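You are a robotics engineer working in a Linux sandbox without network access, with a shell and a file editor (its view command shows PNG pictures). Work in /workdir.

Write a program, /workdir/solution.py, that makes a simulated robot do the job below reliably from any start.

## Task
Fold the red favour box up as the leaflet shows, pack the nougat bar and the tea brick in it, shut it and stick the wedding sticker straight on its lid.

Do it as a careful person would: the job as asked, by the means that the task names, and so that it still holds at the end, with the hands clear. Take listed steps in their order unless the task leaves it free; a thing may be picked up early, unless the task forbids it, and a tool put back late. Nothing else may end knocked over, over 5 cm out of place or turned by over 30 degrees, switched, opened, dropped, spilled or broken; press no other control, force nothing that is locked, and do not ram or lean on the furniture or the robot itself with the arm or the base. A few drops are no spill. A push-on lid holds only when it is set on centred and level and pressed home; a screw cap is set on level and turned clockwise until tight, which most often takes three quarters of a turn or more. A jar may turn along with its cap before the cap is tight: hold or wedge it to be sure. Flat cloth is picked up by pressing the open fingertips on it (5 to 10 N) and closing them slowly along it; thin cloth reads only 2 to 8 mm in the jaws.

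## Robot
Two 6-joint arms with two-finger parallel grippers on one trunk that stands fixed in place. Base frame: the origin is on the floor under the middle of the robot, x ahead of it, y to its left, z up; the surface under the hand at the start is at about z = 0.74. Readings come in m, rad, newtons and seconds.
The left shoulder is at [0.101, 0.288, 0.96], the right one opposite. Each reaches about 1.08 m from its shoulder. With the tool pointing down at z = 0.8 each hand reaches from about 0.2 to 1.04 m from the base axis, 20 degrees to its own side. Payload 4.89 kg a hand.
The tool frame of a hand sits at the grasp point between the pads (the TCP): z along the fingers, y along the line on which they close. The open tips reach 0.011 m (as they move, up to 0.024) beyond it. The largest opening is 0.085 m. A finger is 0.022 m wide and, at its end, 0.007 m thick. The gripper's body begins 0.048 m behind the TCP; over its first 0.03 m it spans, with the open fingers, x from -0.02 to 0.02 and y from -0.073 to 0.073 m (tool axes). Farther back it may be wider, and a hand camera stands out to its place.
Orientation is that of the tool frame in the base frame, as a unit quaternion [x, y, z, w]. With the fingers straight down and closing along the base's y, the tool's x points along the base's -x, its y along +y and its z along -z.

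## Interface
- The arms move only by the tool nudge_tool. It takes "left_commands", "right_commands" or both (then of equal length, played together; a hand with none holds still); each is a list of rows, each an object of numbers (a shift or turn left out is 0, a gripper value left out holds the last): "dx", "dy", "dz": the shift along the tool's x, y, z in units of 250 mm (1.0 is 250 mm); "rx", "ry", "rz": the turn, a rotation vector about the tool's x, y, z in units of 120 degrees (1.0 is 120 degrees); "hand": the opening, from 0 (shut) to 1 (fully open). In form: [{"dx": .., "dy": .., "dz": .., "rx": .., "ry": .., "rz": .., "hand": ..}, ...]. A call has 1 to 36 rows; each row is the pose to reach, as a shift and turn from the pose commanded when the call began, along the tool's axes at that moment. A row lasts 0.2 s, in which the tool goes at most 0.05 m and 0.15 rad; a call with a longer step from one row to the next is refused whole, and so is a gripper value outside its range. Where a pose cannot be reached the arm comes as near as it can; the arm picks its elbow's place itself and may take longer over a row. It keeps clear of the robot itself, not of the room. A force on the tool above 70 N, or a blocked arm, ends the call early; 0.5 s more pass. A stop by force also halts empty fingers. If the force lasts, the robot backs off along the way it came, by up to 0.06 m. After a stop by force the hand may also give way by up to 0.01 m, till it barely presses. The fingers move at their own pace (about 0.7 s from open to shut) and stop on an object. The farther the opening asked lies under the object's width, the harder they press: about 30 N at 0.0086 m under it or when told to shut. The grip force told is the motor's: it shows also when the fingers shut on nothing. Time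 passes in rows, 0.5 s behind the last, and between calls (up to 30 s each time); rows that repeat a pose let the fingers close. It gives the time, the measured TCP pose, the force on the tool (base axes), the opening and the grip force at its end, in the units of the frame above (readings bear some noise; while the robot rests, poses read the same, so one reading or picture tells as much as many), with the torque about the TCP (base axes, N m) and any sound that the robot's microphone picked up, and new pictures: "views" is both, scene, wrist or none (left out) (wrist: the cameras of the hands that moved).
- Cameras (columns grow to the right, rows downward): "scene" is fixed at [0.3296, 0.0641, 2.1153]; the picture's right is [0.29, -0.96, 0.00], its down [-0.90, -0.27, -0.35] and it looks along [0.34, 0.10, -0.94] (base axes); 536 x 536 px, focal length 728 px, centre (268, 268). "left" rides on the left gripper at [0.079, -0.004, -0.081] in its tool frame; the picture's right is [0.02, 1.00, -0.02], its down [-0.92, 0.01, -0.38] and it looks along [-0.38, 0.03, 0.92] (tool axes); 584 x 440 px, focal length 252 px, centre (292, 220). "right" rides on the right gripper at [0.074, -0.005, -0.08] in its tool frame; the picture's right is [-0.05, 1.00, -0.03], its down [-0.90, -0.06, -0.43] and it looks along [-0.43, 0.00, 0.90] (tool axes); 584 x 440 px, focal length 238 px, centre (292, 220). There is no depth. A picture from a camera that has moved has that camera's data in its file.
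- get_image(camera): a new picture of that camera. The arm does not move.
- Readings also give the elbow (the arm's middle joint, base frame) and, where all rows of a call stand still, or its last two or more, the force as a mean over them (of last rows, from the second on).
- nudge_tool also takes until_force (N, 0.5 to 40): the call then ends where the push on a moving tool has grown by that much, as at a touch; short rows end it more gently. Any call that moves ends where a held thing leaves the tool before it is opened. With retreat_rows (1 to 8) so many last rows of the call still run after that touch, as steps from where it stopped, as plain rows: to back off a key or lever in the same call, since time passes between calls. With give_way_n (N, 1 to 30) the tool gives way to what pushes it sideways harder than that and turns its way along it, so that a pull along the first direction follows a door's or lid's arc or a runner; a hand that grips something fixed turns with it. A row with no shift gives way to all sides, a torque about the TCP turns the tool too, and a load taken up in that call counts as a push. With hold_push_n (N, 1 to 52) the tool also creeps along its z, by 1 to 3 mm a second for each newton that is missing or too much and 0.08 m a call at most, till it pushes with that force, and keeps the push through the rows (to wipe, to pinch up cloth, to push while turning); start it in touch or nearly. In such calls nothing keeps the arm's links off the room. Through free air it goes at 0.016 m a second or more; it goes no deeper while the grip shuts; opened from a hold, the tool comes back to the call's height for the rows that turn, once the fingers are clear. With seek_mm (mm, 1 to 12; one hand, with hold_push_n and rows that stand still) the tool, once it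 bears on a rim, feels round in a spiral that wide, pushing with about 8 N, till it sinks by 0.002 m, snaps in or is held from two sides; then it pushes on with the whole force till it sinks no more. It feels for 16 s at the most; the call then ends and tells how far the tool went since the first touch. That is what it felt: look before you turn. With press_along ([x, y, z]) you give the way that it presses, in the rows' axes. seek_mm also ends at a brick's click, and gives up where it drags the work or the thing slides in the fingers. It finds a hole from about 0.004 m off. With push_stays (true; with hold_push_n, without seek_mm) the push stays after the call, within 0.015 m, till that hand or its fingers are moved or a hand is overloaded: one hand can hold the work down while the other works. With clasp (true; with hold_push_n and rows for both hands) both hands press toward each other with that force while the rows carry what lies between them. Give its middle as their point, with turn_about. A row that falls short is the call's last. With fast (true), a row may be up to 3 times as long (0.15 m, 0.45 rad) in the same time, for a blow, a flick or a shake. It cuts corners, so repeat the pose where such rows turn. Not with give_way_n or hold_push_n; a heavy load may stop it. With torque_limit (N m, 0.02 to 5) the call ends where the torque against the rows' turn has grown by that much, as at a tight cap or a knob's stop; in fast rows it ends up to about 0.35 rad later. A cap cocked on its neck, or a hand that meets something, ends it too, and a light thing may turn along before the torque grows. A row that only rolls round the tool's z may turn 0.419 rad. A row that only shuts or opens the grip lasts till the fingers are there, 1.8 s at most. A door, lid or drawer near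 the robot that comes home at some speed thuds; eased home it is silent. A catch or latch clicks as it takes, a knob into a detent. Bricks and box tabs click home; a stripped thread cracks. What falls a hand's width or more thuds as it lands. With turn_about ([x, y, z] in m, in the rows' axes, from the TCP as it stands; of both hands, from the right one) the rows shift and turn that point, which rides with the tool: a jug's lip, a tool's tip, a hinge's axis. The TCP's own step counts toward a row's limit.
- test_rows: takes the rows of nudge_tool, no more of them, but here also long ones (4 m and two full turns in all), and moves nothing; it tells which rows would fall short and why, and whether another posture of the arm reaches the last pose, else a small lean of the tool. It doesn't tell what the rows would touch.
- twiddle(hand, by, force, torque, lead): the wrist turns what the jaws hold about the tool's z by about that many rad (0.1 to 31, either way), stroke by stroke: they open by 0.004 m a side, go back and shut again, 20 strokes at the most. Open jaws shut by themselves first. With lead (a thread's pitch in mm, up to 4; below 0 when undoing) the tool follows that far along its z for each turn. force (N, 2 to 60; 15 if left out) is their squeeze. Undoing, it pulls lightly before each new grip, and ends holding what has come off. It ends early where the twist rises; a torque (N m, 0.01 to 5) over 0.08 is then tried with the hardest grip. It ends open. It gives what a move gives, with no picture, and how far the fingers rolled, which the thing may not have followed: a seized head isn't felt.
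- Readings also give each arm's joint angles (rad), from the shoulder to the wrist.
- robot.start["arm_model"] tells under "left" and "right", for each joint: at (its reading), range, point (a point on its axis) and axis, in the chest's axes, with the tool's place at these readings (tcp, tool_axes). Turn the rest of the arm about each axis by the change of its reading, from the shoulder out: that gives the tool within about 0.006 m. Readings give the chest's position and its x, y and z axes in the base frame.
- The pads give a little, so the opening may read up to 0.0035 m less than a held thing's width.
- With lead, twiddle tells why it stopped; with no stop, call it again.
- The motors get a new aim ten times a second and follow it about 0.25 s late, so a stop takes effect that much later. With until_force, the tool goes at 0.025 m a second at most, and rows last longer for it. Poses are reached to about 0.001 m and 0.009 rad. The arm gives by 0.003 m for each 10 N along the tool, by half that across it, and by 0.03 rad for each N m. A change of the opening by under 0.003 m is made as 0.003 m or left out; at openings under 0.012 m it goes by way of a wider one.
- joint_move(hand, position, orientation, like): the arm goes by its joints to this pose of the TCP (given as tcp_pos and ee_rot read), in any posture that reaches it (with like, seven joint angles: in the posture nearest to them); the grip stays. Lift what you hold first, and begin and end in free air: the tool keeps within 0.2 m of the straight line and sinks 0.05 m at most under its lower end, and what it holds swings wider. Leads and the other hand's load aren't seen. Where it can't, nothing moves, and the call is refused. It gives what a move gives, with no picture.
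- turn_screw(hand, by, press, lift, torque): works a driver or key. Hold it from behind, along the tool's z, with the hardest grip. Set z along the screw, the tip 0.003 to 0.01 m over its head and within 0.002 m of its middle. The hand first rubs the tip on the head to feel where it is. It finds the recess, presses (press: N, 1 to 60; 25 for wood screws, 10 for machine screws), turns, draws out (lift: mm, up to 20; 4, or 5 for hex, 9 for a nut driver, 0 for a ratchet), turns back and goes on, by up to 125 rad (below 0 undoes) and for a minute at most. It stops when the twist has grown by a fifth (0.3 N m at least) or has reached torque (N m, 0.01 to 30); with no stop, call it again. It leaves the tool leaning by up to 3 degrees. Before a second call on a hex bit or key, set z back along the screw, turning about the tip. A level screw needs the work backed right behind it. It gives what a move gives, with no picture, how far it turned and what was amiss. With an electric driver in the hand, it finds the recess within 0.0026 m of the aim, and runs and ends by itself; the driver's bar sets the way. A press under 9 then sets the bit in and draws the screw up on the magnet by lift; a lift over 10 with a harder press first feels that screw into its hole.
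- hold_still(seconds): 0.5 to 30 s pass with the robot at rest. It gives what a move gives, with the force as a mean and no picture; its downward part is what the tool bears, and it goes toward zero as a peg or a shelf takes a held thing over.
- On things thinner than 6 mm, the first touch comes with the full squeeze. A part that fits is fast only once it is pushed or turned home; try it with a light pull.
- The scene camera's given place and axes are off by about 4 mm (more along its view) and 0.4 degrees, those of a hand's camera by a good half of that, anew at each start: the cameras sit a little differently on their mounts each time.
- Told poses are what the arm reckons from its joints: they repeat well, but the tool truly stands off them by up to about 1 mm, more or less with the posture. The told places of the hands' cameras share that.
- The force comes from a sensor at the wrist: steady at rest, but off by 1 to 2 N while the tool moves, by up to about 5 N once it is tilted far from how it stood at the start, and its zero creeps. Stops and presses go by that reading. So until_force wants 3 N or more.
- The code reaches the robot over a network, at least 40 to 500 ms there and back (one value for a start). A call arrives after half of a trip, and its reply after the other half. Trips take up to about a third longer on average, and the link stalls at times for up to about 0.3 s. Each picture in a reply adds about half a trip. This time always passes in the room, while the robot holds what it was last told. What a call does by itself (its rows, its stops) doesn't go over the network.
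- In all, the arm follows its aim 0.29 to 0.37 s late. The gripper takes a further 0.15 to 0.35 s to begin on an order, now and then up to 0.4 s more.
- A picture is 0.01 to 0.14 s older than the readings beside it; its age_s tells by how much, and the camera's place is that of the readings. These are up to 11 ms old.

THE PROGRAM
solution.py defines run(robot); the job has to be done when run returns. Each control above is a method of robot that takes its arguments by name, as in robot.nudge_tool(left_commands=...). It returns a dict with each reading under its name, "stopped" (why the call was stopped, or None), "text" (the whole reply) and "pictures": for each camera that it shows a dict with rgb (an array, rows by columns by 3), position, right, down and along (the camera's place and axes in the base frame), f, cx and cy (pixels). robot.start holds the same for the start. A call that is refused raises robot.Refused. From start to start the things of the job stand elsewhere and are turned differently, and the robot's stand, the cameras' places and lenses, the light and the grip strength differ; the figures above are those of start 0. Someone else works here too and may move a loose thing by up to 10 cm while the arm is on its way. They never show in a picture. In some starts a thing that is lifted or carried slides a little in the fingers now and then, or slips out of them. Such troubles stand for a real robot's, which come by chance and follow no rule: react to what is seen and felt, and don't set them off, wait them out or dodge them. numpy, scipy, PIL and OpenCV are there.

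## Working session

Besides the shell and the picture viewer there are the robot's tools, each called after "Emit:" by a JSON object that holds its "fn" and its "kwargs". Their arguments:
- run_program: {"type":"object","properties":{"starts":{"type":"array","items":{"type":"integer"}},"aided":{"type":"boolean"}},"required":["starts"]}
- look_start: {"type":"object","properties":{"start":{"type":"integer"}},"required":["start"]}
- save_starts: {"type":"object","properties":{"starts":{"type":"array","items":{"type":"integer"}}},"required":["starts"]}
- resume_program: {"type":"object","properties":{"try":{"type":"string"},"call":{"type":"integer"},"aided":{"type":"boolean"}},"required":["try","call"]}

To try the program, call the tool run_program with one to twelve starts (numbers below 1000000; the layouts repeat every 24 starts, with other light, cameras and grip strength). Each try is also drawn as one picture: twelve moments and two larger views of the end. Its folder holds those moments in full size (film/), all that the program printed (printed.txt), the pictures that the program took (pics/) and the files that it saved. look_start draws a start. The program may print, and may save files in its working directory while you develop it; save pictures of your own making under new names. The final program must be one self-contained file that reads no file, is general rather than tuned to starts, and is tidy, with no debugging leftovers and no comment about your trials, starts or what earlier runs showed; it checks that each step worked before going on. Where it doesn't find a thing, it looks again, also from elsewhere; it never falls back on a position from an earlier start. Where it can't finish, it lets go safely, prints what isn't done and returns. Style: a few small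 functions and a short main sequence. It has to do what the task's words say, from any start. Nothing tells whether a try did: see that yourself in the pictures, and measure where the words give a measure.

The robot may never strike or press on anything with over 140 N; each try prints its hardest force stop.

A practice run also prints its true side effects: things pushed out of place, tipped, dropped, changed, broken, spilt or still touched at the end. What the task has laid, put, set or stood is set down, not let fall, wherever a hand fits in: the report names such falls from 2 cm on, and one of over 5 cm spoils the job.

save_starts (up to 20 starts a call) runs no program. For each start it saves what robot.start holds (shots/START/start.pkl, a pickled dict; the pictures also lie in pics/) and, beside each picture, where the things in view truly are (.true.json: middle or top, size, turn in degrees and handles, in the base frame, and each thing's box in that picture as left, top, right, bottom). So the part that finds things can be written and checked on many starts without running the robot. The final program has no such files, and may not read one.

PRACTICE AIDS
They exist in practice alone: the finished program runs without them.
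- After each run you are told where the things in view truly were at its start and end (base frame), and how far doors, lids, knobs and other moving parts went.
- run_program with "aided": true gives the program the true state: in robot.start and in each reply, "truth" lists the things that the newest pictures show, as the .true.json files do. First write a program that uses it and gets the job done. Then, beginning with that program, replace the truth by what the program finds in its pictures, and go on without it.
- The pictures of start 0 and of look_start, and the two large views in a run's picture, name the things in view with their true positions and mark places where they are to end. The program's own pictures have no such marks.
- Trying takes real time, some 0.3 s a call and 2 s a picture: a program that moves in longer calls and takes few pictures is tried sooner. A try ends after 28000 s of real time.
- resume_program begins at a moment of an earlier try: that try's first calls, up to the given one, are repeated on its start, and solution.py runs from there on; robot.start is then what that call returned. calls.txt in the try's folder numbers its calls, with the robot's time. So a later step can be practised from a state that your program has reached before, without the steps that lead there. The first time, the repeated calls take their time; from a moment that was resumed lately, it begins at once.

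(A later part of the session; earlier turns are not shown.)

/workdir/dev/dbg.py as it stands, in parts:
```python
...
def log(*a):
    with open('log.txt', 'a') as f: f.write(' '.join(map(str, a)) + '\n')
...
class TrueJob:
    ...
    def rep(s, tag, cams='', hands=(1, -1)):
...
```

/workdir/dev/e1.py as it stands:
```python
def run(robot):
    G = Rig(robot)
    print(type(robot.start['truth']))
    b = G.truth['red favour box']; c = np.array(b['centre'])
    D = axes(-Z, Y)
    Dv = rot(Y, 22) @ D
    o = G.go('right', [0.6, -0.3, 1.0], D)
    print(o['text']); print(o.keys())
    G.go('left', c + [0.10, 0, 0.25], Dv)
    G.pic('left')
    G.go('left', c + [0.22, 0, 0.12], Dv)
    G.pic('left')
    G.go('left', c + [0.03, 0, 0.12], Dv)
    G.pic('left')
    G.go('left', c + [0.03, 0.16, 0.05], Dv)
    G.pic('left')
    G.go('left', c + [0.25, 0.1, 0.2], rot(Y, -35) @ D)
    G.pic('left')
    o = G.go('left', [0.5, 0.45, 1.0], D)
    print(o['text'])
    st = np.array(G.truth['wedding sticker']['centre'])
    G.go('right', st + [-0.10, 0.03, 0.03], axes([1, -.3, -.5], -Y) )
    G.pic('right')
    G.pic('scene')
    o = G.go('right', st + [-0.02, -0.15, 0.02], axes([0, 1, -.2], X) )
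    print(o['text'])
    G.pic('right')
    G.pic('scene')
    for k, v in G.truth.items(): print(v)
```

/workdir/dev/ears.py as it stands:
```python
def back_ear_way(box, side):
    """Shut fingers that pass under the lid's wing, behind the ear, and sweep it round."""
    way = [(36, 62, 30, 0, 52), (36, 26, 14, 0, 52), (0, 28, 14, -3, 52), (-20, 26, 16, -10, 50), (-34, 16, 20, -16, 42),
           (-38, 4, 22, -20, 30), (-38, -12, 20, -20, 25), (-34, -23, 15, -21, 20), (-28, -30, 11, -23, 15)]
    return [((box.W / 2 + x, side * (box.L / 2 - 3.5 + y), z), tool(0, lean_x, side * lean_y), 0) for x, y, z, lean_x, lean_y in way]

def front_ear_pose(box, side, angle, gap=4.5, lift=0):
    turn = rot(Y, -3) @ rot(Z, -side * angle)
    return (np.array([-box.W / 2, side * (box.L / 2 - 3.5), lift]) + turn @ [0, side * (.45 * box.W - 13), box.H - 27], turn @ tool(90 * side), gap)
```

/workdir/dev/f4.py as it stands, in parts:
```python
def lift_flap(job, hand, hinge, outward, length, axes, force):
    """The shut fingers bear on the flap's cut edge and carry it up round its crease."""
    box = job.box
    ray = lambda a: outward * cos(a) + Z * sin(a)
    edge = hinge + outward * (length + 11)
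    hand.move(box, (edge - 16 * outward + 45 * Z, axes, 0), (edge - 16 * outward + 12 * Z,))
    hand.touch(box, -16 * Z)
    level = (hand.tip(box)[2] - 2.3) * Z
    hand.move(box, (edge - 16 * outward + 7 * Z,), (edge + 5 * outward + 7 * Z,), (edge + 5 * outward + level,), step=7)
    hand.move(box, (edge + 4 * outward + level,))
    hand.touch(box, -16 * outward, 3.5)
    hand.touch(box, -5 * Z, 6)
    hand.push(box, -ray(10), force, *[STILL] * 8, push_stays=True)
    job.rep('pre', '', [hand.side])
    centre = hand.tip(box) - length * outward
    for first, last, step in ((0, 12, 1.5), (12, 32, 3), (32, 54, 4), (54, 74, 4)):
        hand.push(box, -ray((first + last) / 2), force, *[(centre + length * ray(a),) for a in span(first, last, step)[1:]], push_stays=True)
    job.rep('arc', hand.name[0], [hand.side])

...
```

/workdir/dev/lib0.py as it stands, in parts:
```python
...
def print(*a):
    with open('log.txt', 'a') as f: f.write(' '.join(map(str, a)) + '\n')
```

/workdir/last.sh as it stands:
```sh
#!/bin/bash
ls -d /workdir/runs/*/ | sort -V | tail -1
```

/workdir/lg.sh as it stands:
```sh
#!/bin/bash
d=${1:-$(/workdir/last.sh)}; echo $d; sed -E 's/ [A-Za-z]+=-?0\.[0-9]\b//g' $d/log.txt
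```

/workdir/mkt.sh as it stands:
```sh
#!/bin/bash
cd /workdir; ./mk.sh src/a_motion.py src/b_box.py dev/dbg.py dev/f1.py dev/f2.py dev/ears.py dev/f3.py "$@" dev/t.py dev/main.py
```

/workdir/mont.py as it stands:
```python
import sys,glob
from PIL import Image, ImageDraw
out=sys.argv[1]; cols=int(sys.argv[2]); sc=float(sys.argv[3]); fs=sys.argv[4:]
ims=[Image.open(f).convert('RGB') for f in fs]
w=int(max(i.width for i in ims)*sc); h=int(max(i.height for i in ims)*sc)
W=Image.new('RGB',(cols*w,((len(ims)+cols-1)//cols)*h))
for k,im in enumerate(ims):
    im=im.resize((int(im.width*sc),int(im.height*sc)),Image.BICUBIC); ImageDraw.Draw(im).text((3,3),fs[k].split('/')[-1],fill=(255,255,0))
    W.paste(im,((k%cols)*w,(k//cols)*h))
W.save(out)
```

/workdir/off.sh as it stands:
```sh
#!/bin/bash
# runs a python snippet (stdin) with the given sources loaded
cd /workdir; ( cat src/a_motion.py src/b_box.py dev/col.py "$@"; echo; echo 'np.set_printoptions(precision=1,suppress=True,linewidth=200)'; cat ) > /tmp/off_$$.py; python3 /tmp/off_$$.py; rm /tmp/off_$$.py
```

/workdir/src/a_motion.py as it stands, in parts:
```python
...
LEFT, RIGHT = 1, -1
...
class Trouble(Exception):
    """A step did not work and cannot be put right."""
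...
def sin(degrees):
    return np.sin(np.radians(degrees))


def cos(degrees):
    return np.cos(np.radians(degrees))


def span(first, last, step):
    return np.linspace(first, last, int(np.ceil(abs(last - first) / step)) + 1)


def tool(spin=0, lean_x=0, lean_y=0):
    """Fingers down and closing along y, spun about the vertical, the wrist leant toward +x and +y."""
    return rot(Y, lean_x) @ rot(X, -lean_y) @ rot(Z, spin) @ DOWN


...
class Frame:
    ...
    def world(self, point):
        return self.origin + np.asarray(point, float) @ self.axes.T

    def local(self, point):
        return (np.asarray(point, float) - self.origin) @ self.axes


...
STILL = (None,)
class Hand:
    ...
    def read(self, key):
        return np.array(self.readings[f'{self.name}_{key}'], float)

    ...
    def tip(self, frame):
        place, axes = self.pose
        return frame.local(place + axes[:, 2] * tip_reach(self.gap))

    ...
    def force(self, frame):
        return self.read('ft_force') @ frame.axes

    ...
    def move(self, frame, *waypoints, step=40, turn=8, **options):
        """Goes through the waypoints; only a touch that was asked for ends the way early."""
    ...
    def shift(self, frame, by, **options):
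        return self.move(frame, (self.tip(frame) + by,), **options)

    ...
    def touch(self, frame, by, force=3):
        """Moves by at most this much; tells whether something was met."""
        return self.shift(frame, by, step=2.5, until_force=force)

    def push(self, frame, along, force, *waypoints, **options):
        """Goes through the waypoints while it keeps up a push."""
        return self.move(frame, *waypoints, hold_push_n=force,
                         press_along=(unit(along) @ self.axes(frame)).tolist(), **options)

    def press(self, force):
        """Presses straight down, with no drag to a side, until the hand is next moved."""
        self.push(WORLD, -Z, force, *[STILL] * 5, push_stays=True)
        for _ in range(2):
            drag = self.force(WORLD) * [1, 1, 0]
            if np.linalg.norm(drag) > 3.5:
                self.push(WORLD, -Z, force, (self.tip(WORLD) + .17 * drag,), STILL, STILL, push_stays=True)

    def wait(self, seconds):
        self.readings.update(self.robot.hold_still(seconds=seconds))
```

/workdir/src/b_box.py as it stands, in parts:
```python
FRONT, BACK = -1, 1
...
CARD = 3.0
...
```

View /workdir/v/m1.png

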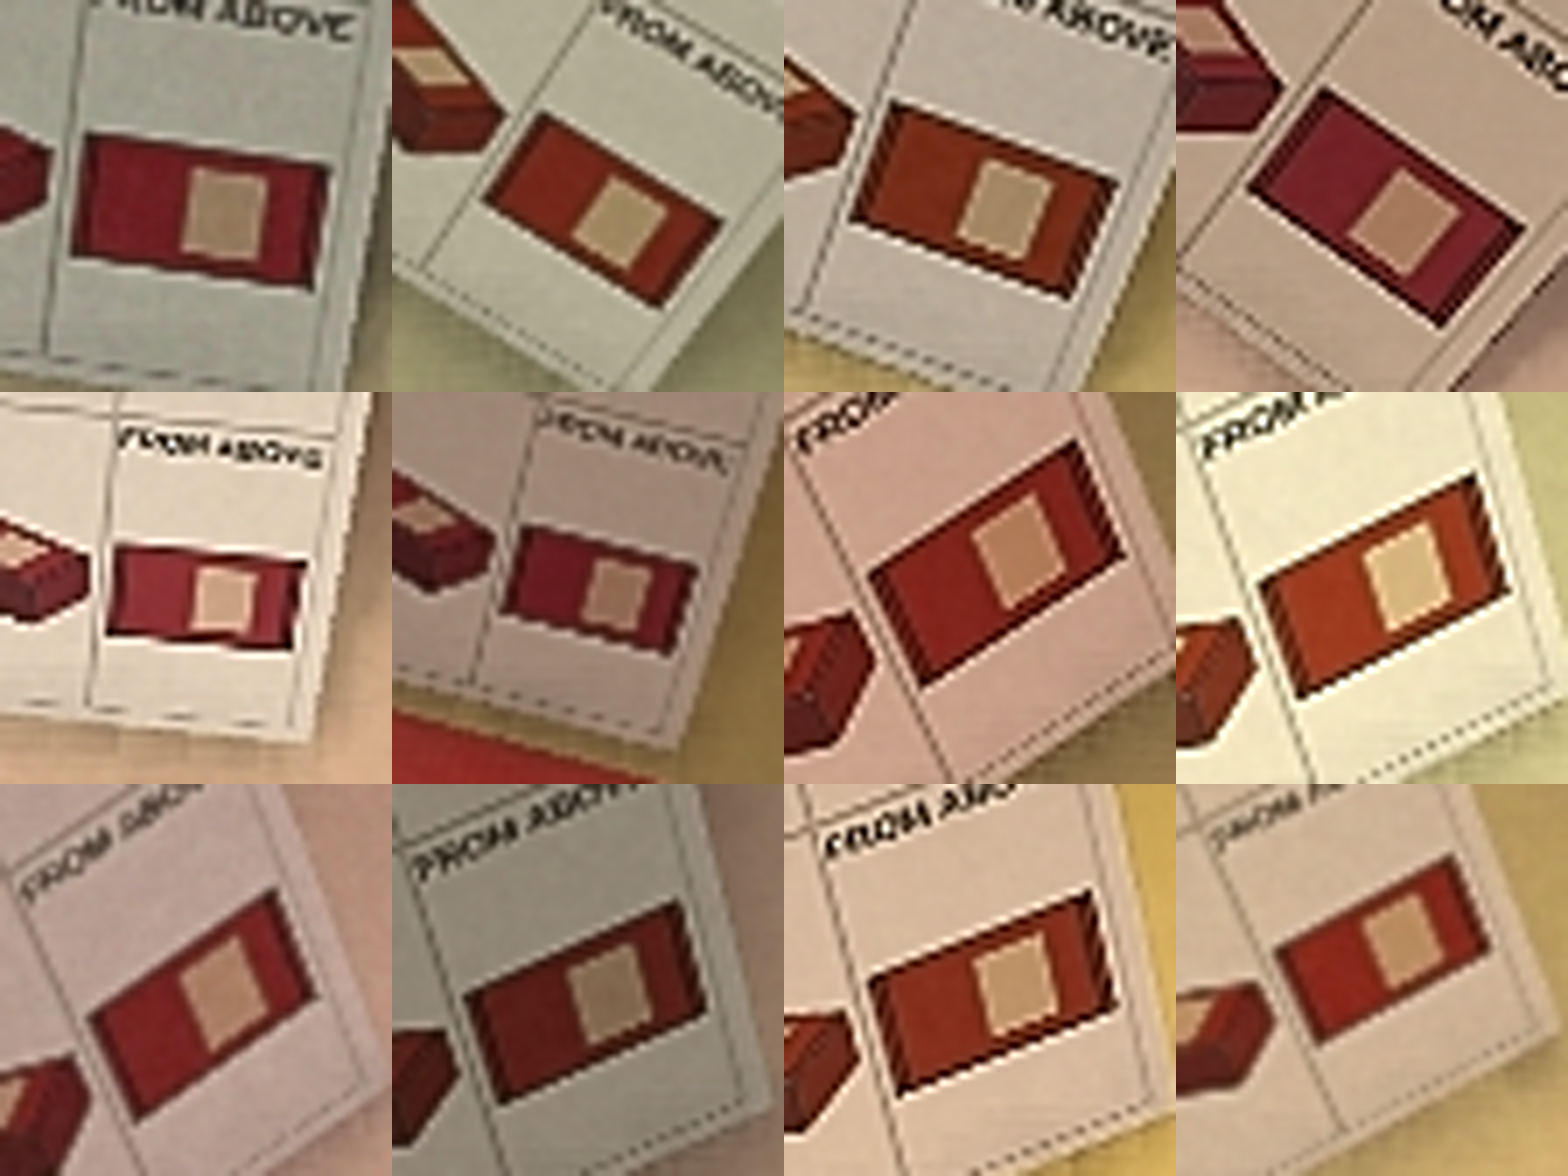

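```bash
cd /workdir && cat > dev/t.py <<'E'
def off_rim(job, side):
    job.hand[side].shift(job.box, [0, side * 10, 20], step=10); job.hand[side].shift(job.box, [0, side * 50, 30])
def st(job, tag, F, cams='r'):
    job.rep(tag, cams, [])
    s = job.robot.T['wedding sticker']; h = job.hand[RIGHT]
    log('    ', F.local(np.array(s['centre']) * 1000), np.array(s['size']) * 1000, 'yaw', round(s['yaw'] + 90 - F.yaw), 'tilt', s['tilt'], np.array(s['foot_top_z']) * 1000 - F.origin[2], 'tip', h.tip(F), h.force(F), round(h.width, 1), s['n'])
def main(robot):
    job = TrueJob(robot, 66.5); box = job.box; hand, left = job.hand[RIGHT], job.hand[LEFT]
    off_rim(job, LEFT); left.move(box, ((10, 90, box.H + 50), tool(-90, 0, 35), 60))
    T = job.robot.T
    s = T['wedding sticker']; S = Frame(np.array(s['centre']) * 1000, s['yaw'] + 90)
    hand.move(S, ((-70, 0, 50), tool(90, -50), 26), ((-55, 0, 6), tool(90, -64)), ((-25, 0, 0),), STILL)
    st(job, 'at', S)
    hand.move(S, (None, None, 0), *[STILL] * 5)
    st(job, 'pinched', S)
    hand.move(S, ((-22.4, 0, 7), tool(90, -52)), ((-17, 0, 22),), step=2, turn=3)
    st(job, 'half', S)
    hand.move(S, ((-10.3, 0, 40.5),), step=2)
    st(job, 'peeled', S)
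    hand.move(S, ((-15, 0, 70),), step=4)
    st(job, 'up', S, 'rs')
    lid = Frame(box.world([0, -20, box.H + 2]), box.yaw)
    hand.move(lid, ((-25, 0, 80), tool(90, -62)), step=15)
    st(job, 'over', lid, 'rl')
    hand.move(lid, ((-22, 0, 45),), step=5)
    st(job, 'low', lid, 'rl')
E
./mkt.sh dev/f4.py dev/f5.py
```

```text
(no output)
```

Emit:
{"fn": "resume_program", "kwargs": {"try": "040_start7", "call": 428, "aided": true}}

```text
start 7: the program ran to its end; ended at 654 s after 24 calls; force stops 0; side effects: fav seal is still touched; picture: runs/042_start7/film.png
truly, at the start (base frame, m): red favour box middle [0.735, -0.068, 0.747], turned -97.0 degrees; nougat bar middle [0.741, 0.25, 0.756], turned -3.0 degrees; red favour box inside top [0.739, -0.068, 0.749], turned -97.0 degrees; tea brick middle [0.901, 0.233, 0.756], turned 99.0 degrees; wedding sticker middle [0.998, -0.313, 0.82], turned -71.0 degrees; red favour box left inner wall middle [0.76, 0.134, 0.747], turned to 0.0 degrees (shut 90.0, open 0.0); red favour box right inner wall middle [0.709, -0.269, 0.747], turned to 0.0 degrees (shut 90.0, open 0.0); red favour box left front ear middle [0.659, 0.062, 0.747], turned to -0.0 degrees (shut 90.0, open 0.0); red favour box left wall top middle [0.755, 0.098, 0.747], turned to 0.0 degrees (shut 90.0, open 0.0); red favour box right wall top middle [0.714, -0.233, 0.747], turned to 0.0 degrees (shut 90.0, open 0.0); red favour box right front ear middle [0.629, -0.174, 0.747], turned to -0.0 degrees (shut 90.0, open 0.0); red favour box left outer wall middle [0.751, 0.061, 0.747], turned to -0.0 degrees (shut 90.0, open 0.0); red favour box right outer wall middle [0.718, -0.196, 0.747], turned to -0.0 degrees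 (shut 90.0, open 0.0); red favour box right back ear middle [0.81, -0.197, 0.747], turned to 0.0 degrees (shut 90.0, open 0.0); red favour box left back ear middle [0.84, 0.039, 0.747], turned to 0.0 degrees (shut 90.0, open 0.0); red favour box front wall middle [0.643, -0.056, 0.747], turned to 0.0 degrees (shut 90.0, open 0.0)
truly, at the end (base frame, m): red favour box middle [0.738, -0.069, 0.747], turned -95.0 degrees; tea brick middle [0.901, 0.233, 0.756], turned 99.0 degrees; wedding sticker middle [0.732, -0.091, 0.84], turned -96.0 degrees; red favour box left wall top middle [0.747, 0.023, 0.814], turned to 90.7 degrees (shut 90.0, open 0.0); red favour box lid middle [0.739, -0.069, 0.812], turned to 91.2 degrees (shut 90.0, open 0.0); red favour box left lid wing middle [0.747, 0.011, 0.787], turned to 98.5 degrees (shut 90.0, open 0.0); red favour box front wall middle [0.679, -0.064, 0.78], turned to 89.3 degrees (shut 90.0, open 0.0); red favour box tuck flap middle [0.682, -0.064, 0.78], turned to 88.4 degrees (shut 90.0, open 0.0); red favour box left outer wall middle [0.747, 0.026, 0.781], turned to 89.6 degrees (shut 90.0, open 0.0); red favour box left inner wall middle [0.747, 0.019, 0.781], turned to 88.7 degrees (shut 90.0, open 0.0); red favour box right wall top middle [0.729, -0.162, 0.814], turned to 92.5 degrees (shut 90.0, open 0.0); red favour box right lid wing middle [0.732, -0.15, 0.787], turned to 98.5 degrees (shut 90.0, open 0.0); red favour box right front ear middle [0.696, -0.158, 0.779], turned to 89.5 degrees (shut 90.0, open 0.0); red favour box right inner wall middle [0.73, -0.158, 0.781], turned to 86.9 degrees (shut 90.0, open 0.0); red favour box right outer wall middle [0.729, -0.165, 0.781], turned to 89.6 degrees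 (shut 90.0, open 0.0); red favour box back wall middle [0.797, -0.075, 0.781], turned to 91.0 degrees (shut 90.0, open 0.0)
truly, parts that move: red favour box left inner wall turns from 90 (shut) to 0 (open) degrees: 0 at the start, 0 to 88.7 on the way, 88.7 at the end; red favour box right inner wall turns from 90 (shut) to 0 (open) degrees: 0 at the start, 0 to 86.9 on the way, 86.9 at the end; red favour box left front ear turns from 90 (shut) to 0 (open) degrees: -0 at the start, -0 to -0 on the way, -0 at the end; red favour box left wall top turns from 90 (shut) to 0 (open) degrees: 0 at the start, 0 to 90.7 on the way, 90.7 at the end; red favour box right wall top turns from 90 (shut) to 0 (open) degrees: 0 at the start, 0 to 92.5 on the way, 92.5 at the end; red favour box right front ear turns from 90 (shut) to 0 (open) degrees: -0 at the start, -0 to 89.5 on the way, 89.5 at the end; red favour box left outer wall turns from 90 (shut) to 0 (open) degrees: -0 at the start, -0 to 90.1 on the way, 89.6 at the end; red favour box right outer wall turns from 90 (shut) to 0 (open) degrees: -0 at the start, -0 to 89.6 on the way, 89.6 at the end
```

```bash
cd /workdir && ./lg.sh; d=$(./last.sh); python3 mont.py v/m1.png 3 1 $(ls $d/pics/*.png | tail -10 | grep -v scene); tail -2 $d/calls.txt
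```

```text
/workdir/runs/042_start7/
#9 at B=91 F=89 Li=89 Lo=90 Lt=91 Rt=92 lid=91
     [0. 0. 0.] [60. 76.  0.] yaw 0 tilt 0 [-1.  2.] tip [-24.6   1.5   0.6] [ 1.5 -1.5  1.4] 25.9 9
#11 pinched 
     [1.3 0.6 6. ] [60. 76.  0.] yaw 0 tilt 0 [ 1. 12.] tip [-24.8   1.6   6.2] [0.9 0.3 9.9] 0.4 11
#13 half 
     [ 8.8 -2.  13. ] [60. 76.  0.] yaw 0 tilt 16 [ 1. 25.] tip [-16.5  -0.5  16.2] [ 1.1 -0.5  1.8] 0.4 13
#15 peeled 
     [ 8.8 -2.  25. ] [60. 76.  0.] yaw 0 tilt 41 [ 1. 49.] tip [-10.7  -0.5  40.9] [ 0.6 -1.   0.9] 0.4 15
#18 up Ri=87 Ro=90
     [ 0.9 -0.3 49. ] [60. 76.  0.] yaw 0 tilt 51 [21. 78.] tip [-14.6   0.8  69.4] [ 0.7 -0.8  1.2] 0.4 18
#21 over Lw=98 Rfe=90 Rw=98 box=0,1,0/0/0 tuck=88
     [-7.  -1.8 62. ] [60. 76.  0.] yaw -1 tilt 42 [38. 86.] tip [-25.1  -0.7  79.9] [0.2 0.6 0.4] 0.4 21
#24 low 
     [-4.  -1.5 26. ] [60. 76.  0.] yaw -1 tilt 43 [ 2. 51.] tip [-22.2  -0.1  44.3] [ 0.9 -0.2  0.7] 0.4 24
451 653.7 s get_image
452 653.7 s get_image
```

View /workdir/v/m1.png

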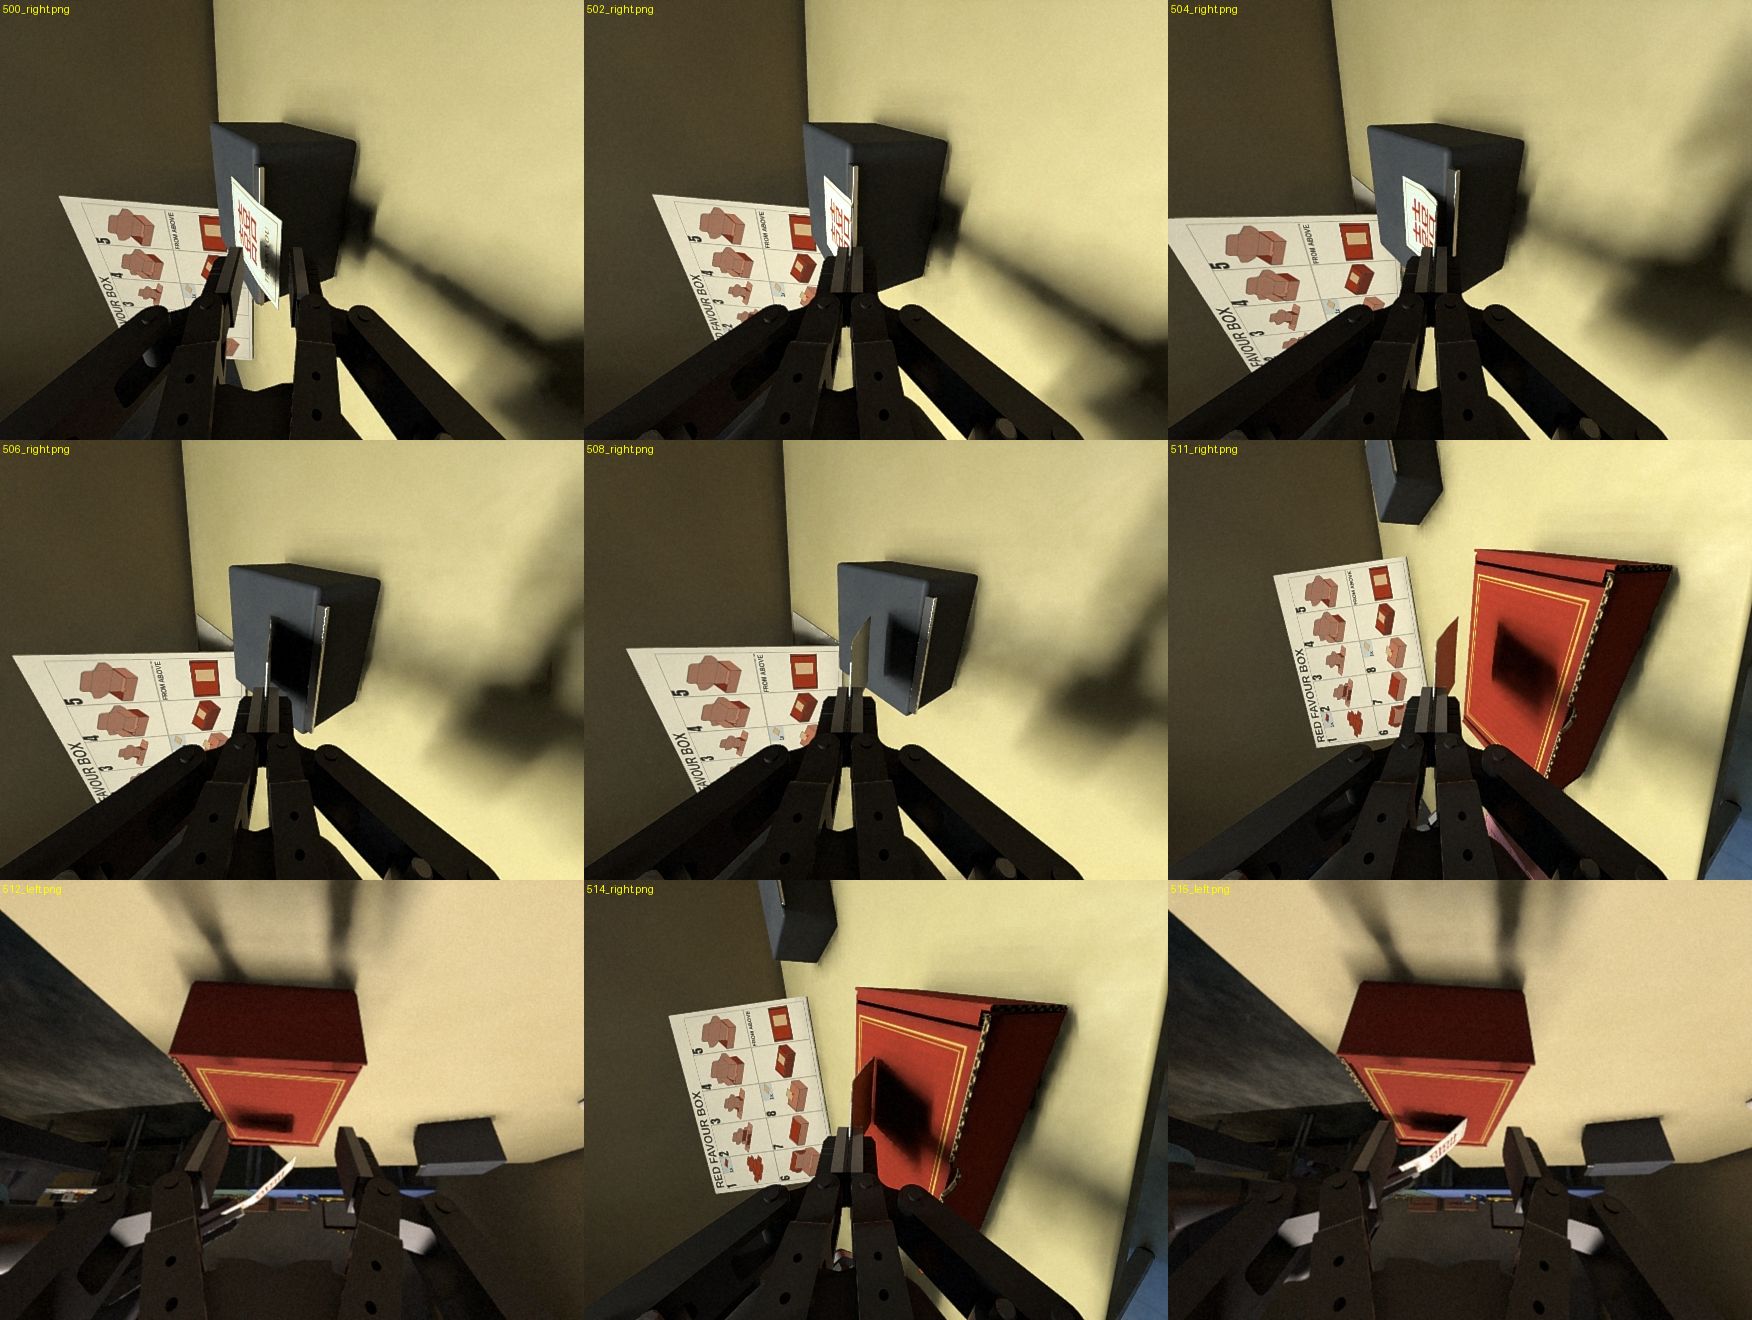

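```bash
cd /workdir && python3 - <<'E'
s=open('dev/t.py').read()
s=s[:s.index('def main')]+'''def main(robot):
    job = TrueJob(robot, 66.5); box = job.box; hand, left = job.hand[RIGHT], job.hand[LEFT]
    lid = Frame(box.world([0, -20, box.H + 1]), box.yaw)
    arc = lambda a: ((38 - 62.5 * cos(a), 0, 62.5 * sin(a)), tool(90, -66))
    hand.move(lid, ((-11, 0, 55), tool(90, -66)), arc(38), step=5)
    st(job, 'edge', lid)
    hand.move(lid, *map(arc, span(38, 9, 4)))
    st(job, 'laid', lid)
    left.move(lid, ((24, 40, 50), tool(-90, 0, 20), 0), ((24, 0, 12),))
    left.touch(lid, -20 * Z, 6)
    job.rep('left', '', [1])
    st(job, 'pressed', lid, 'rl')
    hand.move(lid, (hand.tip(lid) + [2, 0, 4], None, 12), STILL, STILL, STILL)
    st(job, 'open', lid)
    hand.shift(lid, -8 * X, step=1.5)
    st(job, 'back', lid)
    hand.shift(lid, -25 * X, step=2)
    st(job, 'back', lid)
    hand.shift(lid, [-40, -20, 50])
    left.shift(lid, 10 * Z)
    st(job, 'off', lid, 'rl')
    for x in (8, -8, -26):
        left.move(lid, ((x, 0, 10), tool(-90, 0, 0), 0)); left.touch(lid, -20 * Z, 8); job.rep('dab', '', [1]); left.shift(lid, 12 * Z)
    left.shift(lid, [0, 30, 50])
    st(job, 'done', lid, 'rl')
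'''
open('dev/t.py','w').write(s)
E
./mkt.sh dev/f4.py dev/f5.py
```

```text
(no output)
```

Emit:
{"fn": "resume_program", "kwargs": {"try": "042_start7", "call": 449, "aided": true}}

```text
start 7: the program ran to its end; ended at 685 s after 34 calls; force stops 0; side effects: none; picture: runs/043_start7/film.png
truly, at the start (base frame, m): red favour box middle [0.735, -0.068, 0.747], turned -97.0 degrees; nougat bar middle [0.741, 0.25, 0.756], turned -3.0 degrees; red favour box inside top [0.739, -0.068, 0.749], turned -97.0 degrees; tea brick middle [0.901, 0.233, 0.756], turned 99.0 degrees; wedding sticker middle [0.998, -0.313, 0.82], turned -71.0 degrees; red favour box left inner wall middle [0.76, 0.134, 0.747], turned to 0.0 degrees (shut 90.0, open 0.0); red favour box right inner wall middle [0.709, -0.269, 0.747], turned to 0.0 degrees (shut 90.0, open 0.0); red favour box left front ear middle [0.659, 0.062, 0.747], turned to -0.0 degrees (shut 90.0, open 0.0); red favour box left wall top middle [0.755, 0.098, 0.747], turned to 0.0 degrees (shut 90.0, open 0.0); red favour box right wall top middle [0.714, -0.233, 0.747], turned to 0.0 degrees (shut 90.0, open 0.0); red favour box right front ear middle [0.629, -0.174, 0.747], turned to -0.0 degrees (shut 90.0, open 0.0); red favour box left outer wall middle [0.751, 0.061, 0.747], turned to -0.0 degrees (shut 90.0, open 0.0); red favour box right outer wall middle [0.718, -0.196, 0.747], turned to -0.0 degrees (shut 90.0, open 0.0); red favour box right back ear middle [0.81, -0.197, 0.747], turned to 0.0 degrees (shut 90.0, open 0.0); red favour box left back ear middle [0.84, 0.039, 0.747], turned to 0.0 degrees (shut 90.0, open 0.0); red favour box front wall middle [0.643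, -0.056, 0.747], turned to 0.0 degrees (shut 90.0, open 0.0)
truly, at the end (base frame, m): red favour box middle [0.735, -0.07, 0.747], turned -96.0 degrees; nougat bar middle [0.741, 0.25, 0.756], turned -3.0 degrees; tea brick middle [0.901, 0.233, 0.756], turned 99.0 degrees; wedding sticker middle [0.734, -0.091, 0.814], turned -96.0 degrees; red favour box lid middle [0.736, -0.07, 0.812], turned to 91.5 degrees (shut 90.0, open 0.0); red favour box left wall top middle [0.744, 0.023, 0.814], turned to 90.7 degrees (shut 90.0, open 0.0); red favour box tuck flap middle [0.679, -0.064, 0.78], turned to 88.1 degrees (shut 90.0, open 0.0); red favour box front wall middle [0.676, -0.064, 0.78], turned to 89.3 degrees (shut 90.0, open 0.0); red favour box left lid wing middle [0.744, 0.011, 0.787], turned to 98.5 degrees (shut 90.0, open 0.0); red favour box right wall top middle [0.726, -0.162, 0.814], turned to 92.4 degrees (shut 90.0, open 0.0); red favour box left inner wall middle [0.744, 0.019, 0.781], turned to 88.7 degrees (shut 90.0, open 0.0); red favour box back wall middle [0.794, -0.075, 0.781], turned to 90.8 degrees (shut 90.0, open 0.0); red favour box right front ear middle [0.693, -0.159, 0.779], turned to 89.5 degrees (shut 90.0, open 0.0); red favour box right lid wing middle [0.729, -0.15, 0.787], turned to 98.5 degrees (shut 90.0, open 0.0); red favour box left outer wall middle [0.745, 0.026, 0.781], turned to 89.6 degrees (shut 90.0, open 0.0); red favour box right inner wall middle [0.727, -0.158, 0.781], turned to 86.9 degrees (shut 90.0, open 0.0)
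truly, parts that move: red favour box left inner wall turns from 90 (shut) to 0 (open) degrees: 0 at the start, 0 to 88.7 on the way, 88.7 at the end; red favour box right inner wall turns from 90 (shut) to 0 (open) degrees: 0 at the start, 0 to 86.9 on the way, 86.9 at the end; red favour box left front ear turns from 90 (shut) to 0 (open) degrees: -0 at the start, -0 to -0 on the way, -0 at the end; red favour box left wall top turns from 90 (shut) to 0 (open) degrees: 0 at the start, 0 to 90.7 on the way, 90.7 at the end; red favour box right wall top turns from 90 (shut) to 0 (open) degrees: 0 at the start, 0 to 92.5 on the way, 92.4 at the end; red favour box right front ear turns from 90 (shut) to 0 (open) degrees: -0 at the start, -0 to 89.5 on the way, 89.5 at the end; red favour box left outer wall turns from 90 (shut) to 0 (open) degrees: -0 at the start, -0 to 90.1 on the way, 89.6 at the end; red favour box right outer wall turns from 90 (shut) to 0 (open) degrees: -0 at the start, -0 to 89.6 on the way, 89.6 at the end
```

```bash
cd /workdir && ./lg.sh; d=$(./last.sh); python3 mont.py v/m1.png 3 1 $(ls $d/pics/*.png | tail -10 | grep -v scene | sed 5d); tail -2 $d/calls.txt
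```

```text
/workdir/runs/043_start7/
#6 edge B=91 F=89 Li=89 Lo=90 Lt=91 Lw=98 Rfe=90 Ri=87 Ro=90 Rt=92 Rw=98 box=0,0,0/0/0 lid=91 tuck=88
     [10.  -1.2 23. ] [60. 76.  0.] yaw -1 tilt 37 [ 2. 44.] tip [-10.7   0.2  38.6] [0.7 1.  0.6] 0.4 6
#8 laid 
     [ 1. -1.  8.] [60. 76.  0.] yaw -1 tilt 2 [ 2. 15.] tip [-24.6  -0.2   9.1] [0.3 0.  1.4] 0.4 8
#10 left l:24,-20,72.8 f0,-1,2 g0 
#12 pressed 
     [ 1. -1.  8.] [60. 76.  0.] yaw -1 tilt 7 [ 1. 15.] tip [-24.8   0.1   9.3] [0.1 0.3 1.1] 0.4 12
#14 open box=-1,0,0/-1/0
     [-0.  -1.1  7. ] [60. 76.  0.] yaw -1 tilt 9 [ 1. 14.] tip [-22.3  -0.3  13.4] [0.6 0.1 0.9] 12.1 14
#16 back 
     [-0.  -1.1  6. ] [60. 76.  0.] yaw -1 tilt 5 [ 1. 11.] tip [-30.3  -0.   13.3] [0.2 0.  0.8] 12.1 16
#18 back box=-3,0,0/-1/0
     [-3.  -1.4  1. ] [60. 76.  0.] yaw -1 tilt 2 [-1.  2.] tip [-56.    0.4  13.4] [0.4 0.4 0.6] 12.1 18
#22 off 
     [-1.9 -2.3  1. ] [60. 76.  0.] yaw -1 tilt 2 [-1.  2.] tip [-95.5 -20.1  63.5] [ 0.5 -0.1  0.4] 12.1 22
#24 dab l:8,-21,68.5 f0,1,1 g0 
#27 dab l:-8,-20,68.0 f-0,-0,1 g0 
#30 dab l:-26,-20,67.3 f-1,0,1 g0 
#34 done box=-3,-1,0/-1/0
     [-1.9 -2.3  1. ] [60. 76.  0.] yaw -1 tilt 2 [-1.  2.] tip [-95.7 -19.8  63.5] [-0.1  0.2  0.9] 12.1 34
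482 684.7 s get_image
483 684.8 s get_image
```

View /workdir/v/m1.png

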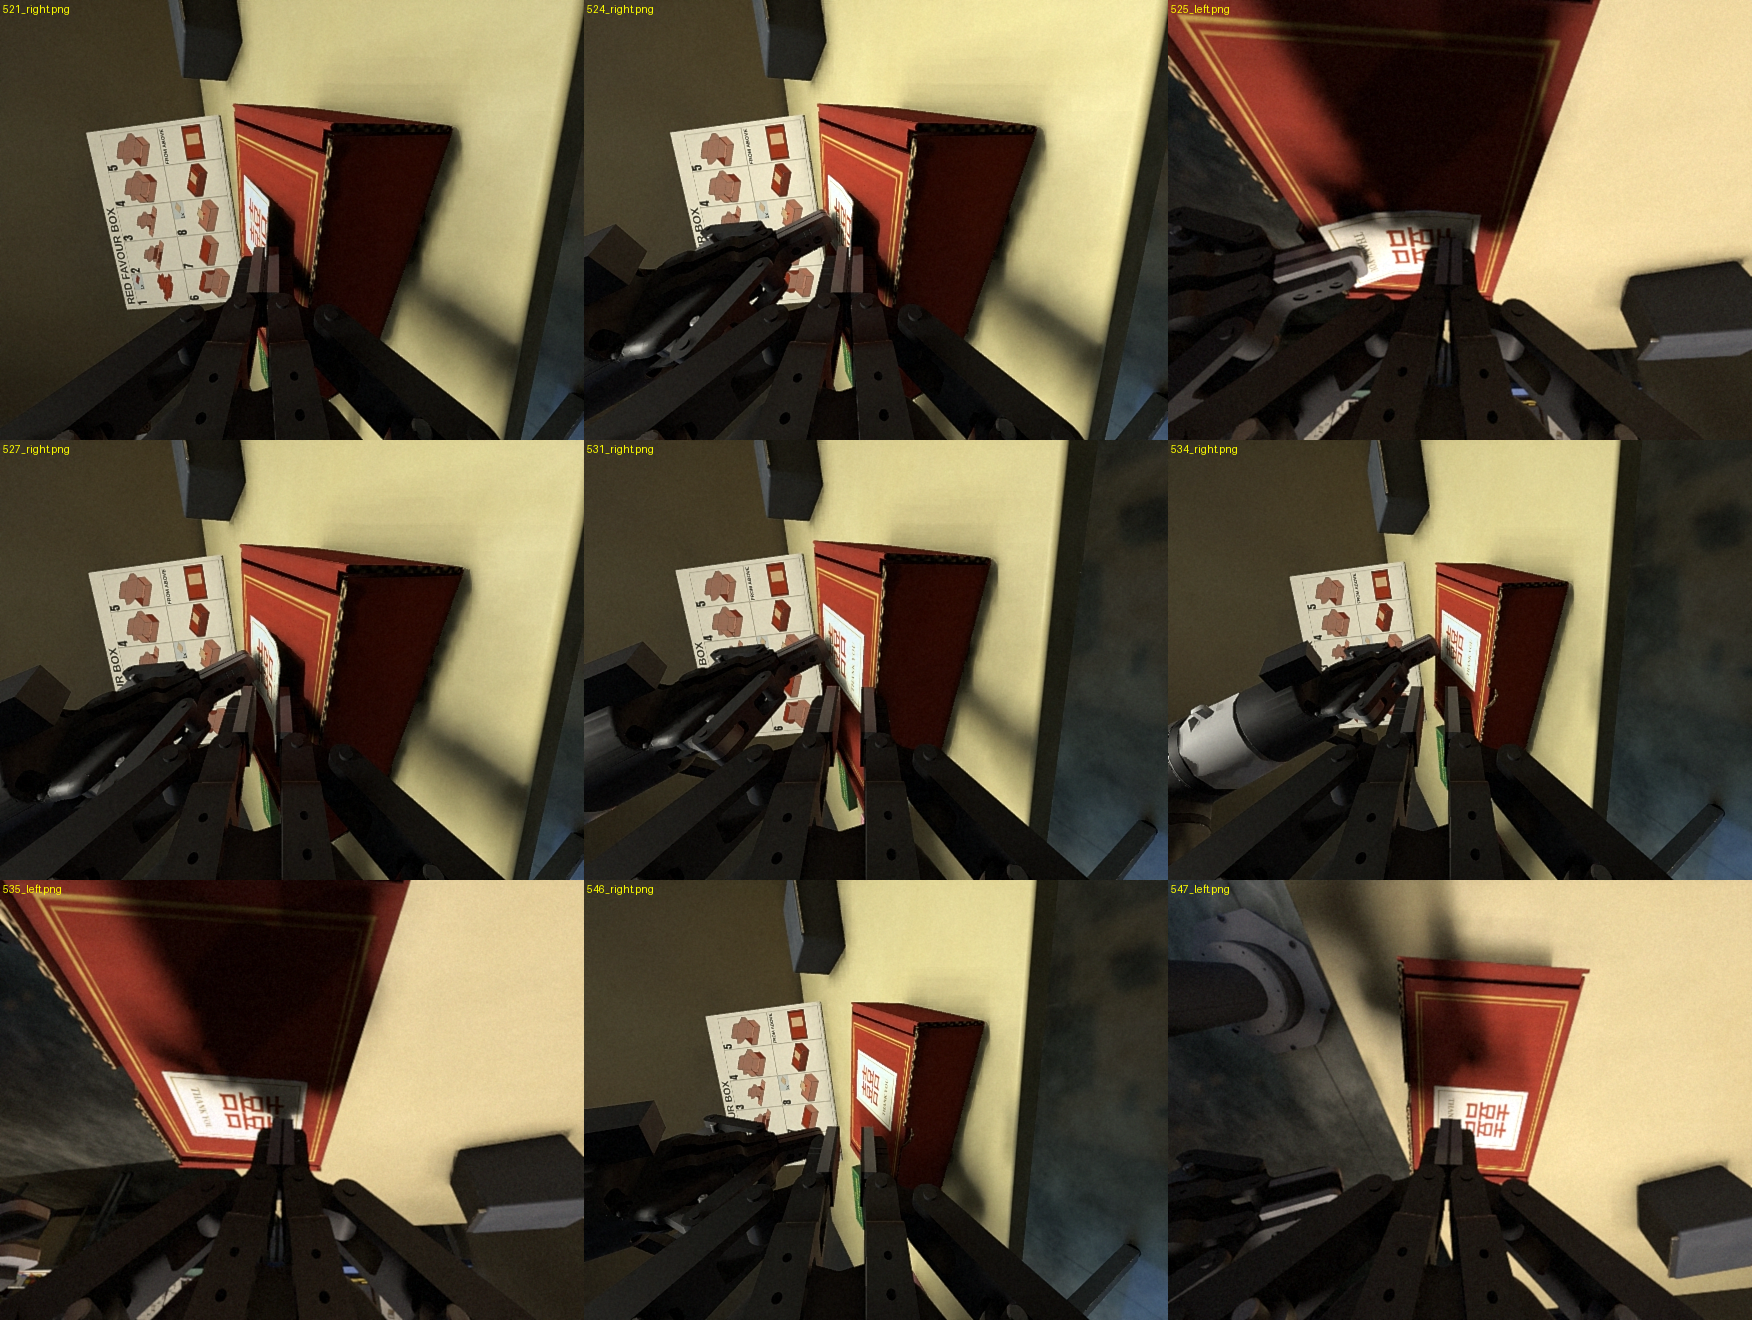

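```bash
cd /workdir && cat > src/d_fold.py <<'E'


def check(worked, complaint):
    if not worked:
        raise Trouble(complaint)


def bear_on(hand, frame, place, axes, gap, force):
    """Comes down on this place and keeps pressing on it."""
    hand.move(frame, (place + 30 * Z, axes, gap), (place + 15 * Z,))
    check(hand.touch(frame, -25 * Z, 4), 'the card is not under the hand')
    hand.press(force)


def let_go(hand, frame, height):
    hand.shift(frame, 20 * Z, step=10)
    hand.shift(frame, (height - hand.tip(frame)[2]) * Z)


def hold_side_flap(job, side, spin):
    box, hand = job.box, job.hand[side]
    place, axes = np.array([0, side * (box.L / 2 + box.H + 28), CARD]), tool(spin, 0, side * 6)
    hand.move(box, (place + [-10, 0, 107], axes, 55))
    bear_on(hand, box, place, axes, 55, 45)


def hold_floor(job, side):
    box, hand = job.box, job.hand[side]
    place, axes = np.array([35 - box.W / 2, side * (box.L / 2 - 58), CARD]), tool(0, -8, side * 8)
    hand.move(box, ((-40, side * 120, 100), axes, 0), ((-32, place[1], 100),))
    bear_on(hand, box, place, axes, 0, 35)


def hold_rim(job, side):
    box, hand = job.box, job.hand[side]
    place = np.array([-14, side * (box.L / 2 + 7), box.H])
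    hand.move(box, (place + [0, side * 30, 60], tool(-90 * side, -4, side * 25), 0), (place + 12 * Z,))
    check(hand.touch(box, -20 * Z), 'the rim is not under the hand')
    hand.push(box, [0, -side * .15, -1], 35, *[STILL] * 8, push_stays=True)


def leave_rim(job, side):
    job.hand[side].shift(job.box, [0, side * 10, 22], step=10)
    job.hand[side].shift(job.box, [0, side * 50, 30])


def stand_by(job, side):
    """The open hand waits over its end of the box, from where its camera sees the walls."""
    job.hand[side].move(job.box, ((-20, side * (job.box.L / 2 + 45), 125), tool(0, -10, side * 10), 85))


def lift_flap(box, hand, crease, outward, length, axes, force):
    """The shut fingers bear on the flap's cut edge and carry it up round its crease."""
    def ray(angle):
        return outward * cos(angle) + Z * sin(angle)

    edge = crease + outward * (length + 11)
    hand.move(box, (edge - 20 * outward + 45 * Z, axes, 0), (edge - 20 * outward + 12 * Z,))
    hand.touch(box, -11 * Z)
    level = np.clip(hand.tip(box)[2] - 2.3, 0, 2) * Z
    hand.move(box, (edge - 20 * outward + 7 * Z,), (edge + 6 * outward + 7 * Z,), (edge + 6 * outward + level,), step=7)
    hand.move(box, (edge + 5 * outward + level,))
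    hand.touch(box, -18 * outward, 3.5)
    hand.touch(box, -5 * Z, 6)
    hand.push(box, -ray(10), force, *[STILL] * 8, push_stays=True)
    centre = hand.tip(box) - length * outward
    for first, last, step in ((0, 12, 1.5), (12, 32, 3), (32, 54, 4), (54, 74, 4)):
        arc = [(centre + length * ray(angle),) for angle in span(first, last, step)[1:]]
        hand.push(box, -ray((first + last) / 2), force, *arc, push_stays=True)
        if np.linalg.norm(hand.tip(box) - centre) < length - 22:
            break
    hand.wait(2)
    hand.shift(box, 20 * Z + 3 * outward)


def pinch(hand, box, *way):
    hand.move(box, *way, (None, None, 0), *[STILL] * 6, step=10)
    check(.8 < hand.width < 6, 'the card is not between the fingers')


def take_front_wall(job, side):
    """Lifts the front wall off the table and takes hold of it."""
    box, hand = job.box, job.hand[side]
    bear_on(job.hand[-side], box, np.array([box.W / 2 - 37, side * 15, CARD]), tool(90 * side, 0, -side * 35), 50, 52)
    crease = np.array([-box.W / 2, side * 26, 0])
    hand.move(box, (crease + [-box.H, side * 60, 90], tool(), 0))
    for force in (16, 20, 24, 24):
        lift_flap(box, hand, crease, -X, box.H, tool(), force)
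        hand.move(box, (crease + [-38, 0, box.H + 15], tool(-90 * side, 0, side * 15), 60))
        if job.angle(('wall', FRONT), 35) > 20:
            return pinch(hand, box, (crease + [-38, 0, 22],), (crease + [-25, 0, 22],), (crease + (box.H - 22) * Z,))
    raise Trouble('the front wall does not come up')


def break_back_crease(job, side):
    """Swings the floor up by the front wall while the lid is held down, and lays it back."""
    box, hand, other = job.box, job.hand[side], job.hand[-side]
    centre, x = hand.tip(box) + box.W * X, box.W / 2 + box.H + 38

    def swing(first, last):
        hand.move(box, *[(centre + box.W * (Z * sin(angle) - X * cos(angle)),) for angle in span(first, last, 5)])

    let_go(other, box, 30)
    other.move(box, ((60, -side * 60, 60), None, 0), ((x, -side * 60, 70), tool(90 * side, -10, -side * 30)))
    bear_on(other, box, np.array([x, -side * 60, CARD]), tool(90 * side, 0, -side * 35), 0, 30)
    swing(0, 110)
    hand.wait(5)
    swing(110, 65)
    let_go(other, box, 40)
    other.move(box, ((x, -side * 110, 95),), ((x - 40, -side * 190, 130),))
    swing(65, 0)
E
./off.sh <<'E'
import json
for s in range(24):
    T={}
    for c in ['scene','left','right']:
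        for t in json.load(open(f'shots/{s}/pics/000_{c}.true.json'))['things']: T[t['name'].replace('red favour box ','')]=t
    P=lambda k: np.array(T[k]['pivot'])*1000
    H=[np.linalg.norm(P(a+' wall top')-P(a+' outer wall')) for a in('left','right') if a+' wall top' in T and a+' outer wall' in T]
    print(s,np.array(T['red favour box']['size'][:2])*1000,np.round(np.mean(H),1),end=' | ')
E
cat runs/029_start7/log.txt | head -40
```

```text
0 [195. 112.] 63.0 | 1 [198. 114.] 64.4 | 2 [196. 111.] 65.3 | 3 [193. 108.] 63.6 | 4 [188. 107.] 66.7 | 5 [192. 117.] 59.8 | 6 [197. 113.] 65.3 | 7 [192. 118.] 66.5 | 8 [179. 108.] 67.2 | 9 [183. 119.] 62.0 | 10 [188. 114.] 65.1 | 11 [193. 108.] 62.6 | 12 [194. 115.] 61.7 | 13 [203. 108.] 64.5 | 14 [186. 107.] 59.7 | 15 [196. 117.] 61.9 | 16 [191. 109.] 58.5 | 17 [198. 117.] 69.8 | 18 [185. 114.] 57.0 | 19 [203. 110.] 58.2 | 20 [203. 115.] 60.9 | 21 [186. 108.] 62.3 | 22 [185. 114.] 63.3 | 23 [182. 109.] 63.9 | LWH 192.0 118.0 66.55069817708227
#7 133 l:-3,191,2.8 f-7,-1,48 g62 r:33,-35,44.0 f3,-2,2 g0 B=134 box=0,0,0/0/0
#8 over 6.7 r:26,-34,38.7 f10,-1,10 g0 
#9 over 3.1 r:24,-34,35.2 f3,-0,16 g0 
#10 over 0.8 r:24,-34,32.8 f2,-1,16 g0 
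#11 over -0.1 r:24,-35,31.9 f2,-1,15 g0 
#12 over -0.4 r:24,-34,31.6 f2,-1,14 g0 
#13 over -0.5 r:24,-34,31.5 f2,-1,14 g0 
#15 held l:-4,191,2.8 f-7,0,47 g62 r:24,-34,31.4 f2,-1,14 g0 B=148 Lbe=-29 Rbe=-29
#18 back rest l:-3,191,2.7 f-8,0,48 g62 r:108,-179,104.3 f3,-1,2 g0 Lbe=-14 Rbe=-14
#20 over 5.2 r:-23,-35,37.3 f-8,0,14 g0 
#21 over 1.8 r:-21,-35,33.9 f-2,0,14 g0 
#22 over 0.4 r:-20,-35,32.5 f-0,-0,14 g0 
#23 over -0.0 r:-20,-35,32.1 f1,2,14 g0 
#24 over -0.4 r:-20,-35,31.7 f1,2,12 g0 
#25 over -0.4 r:-20,-35,31.7 f1,2,13 g0 
#27 held l:-3,191,2.7 f-7,0,47 g62 r:-21,-35,32.0 f1,-0,11 g0 B=84 F=148 Lfe=-28 Rfe=-28 box=3,0,0/0/0
#31 front rest l:-3,191,2.7 f-7,-0,47 g62 r:-91,-35,49.4 f1,-1,1 g0 F=88 Lfe=-12 Rfe=-12
#36 held r:36,-62,5.4 f0,-1,0 g0 Rbe=-29 box=1,2,0/0/0
#40 rest r:10,-109,98.0 f0,-0,0 g0 
#43 40 r:-48,-130,10.7 f-4,-2,2 g0 F=98 Rfe=26 Ro=-2 box=4,2,1/0/1
#46 held r:-34,-65,13.4 f2,-50,31 g0 F=92 Lfe=-21 Rfe=87 Ro=-0 box=11,55,0/0/0
#50 rest r:-32,-96,86.5 f0,0,-0 g0 Lfe=-29 Rfe=50 box=16,50,0/2/0
#65 held l:36,61,5.3 f-1,2,0 g0 B=68 F=88 Lbe=153 Lfe=-14 Lw=131 Ri=2 Ro=-4 box=3,-1,1/-1/1
#69 rest l:10,109,97.6 f-1,1,-0 g0 Lbe=86 Lw=74 Rt=2
#72 40 l:-47,130,11.2 f-5,4,2 g0 F=97 Lfe=21 box=7,-2,3/-2/1
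#75 held l:-36,61,6.2 f-1,-0,0 g0 F=88 Lfe=9 Rbe=-27 box=36,-11,1/-9/1
#79 rest l:-25,109,97.3 f-0,-0,-1 g0 
  #81 stopped: stopped in row 3 (left hand): the force on the tool passed its limit at 88 N (the readings are from after the stop); the commanded pose is now the mea
EXC Trouble('the left hand was stopped in row 3 (left hand): the force on the tool passed its limit at 88 N (the readings are from after the stop); the commanded pose is now the measured one') ['main:423', 'hold_floor:394', 'hold_down:238', 'move:148', 'nudge:116']
```

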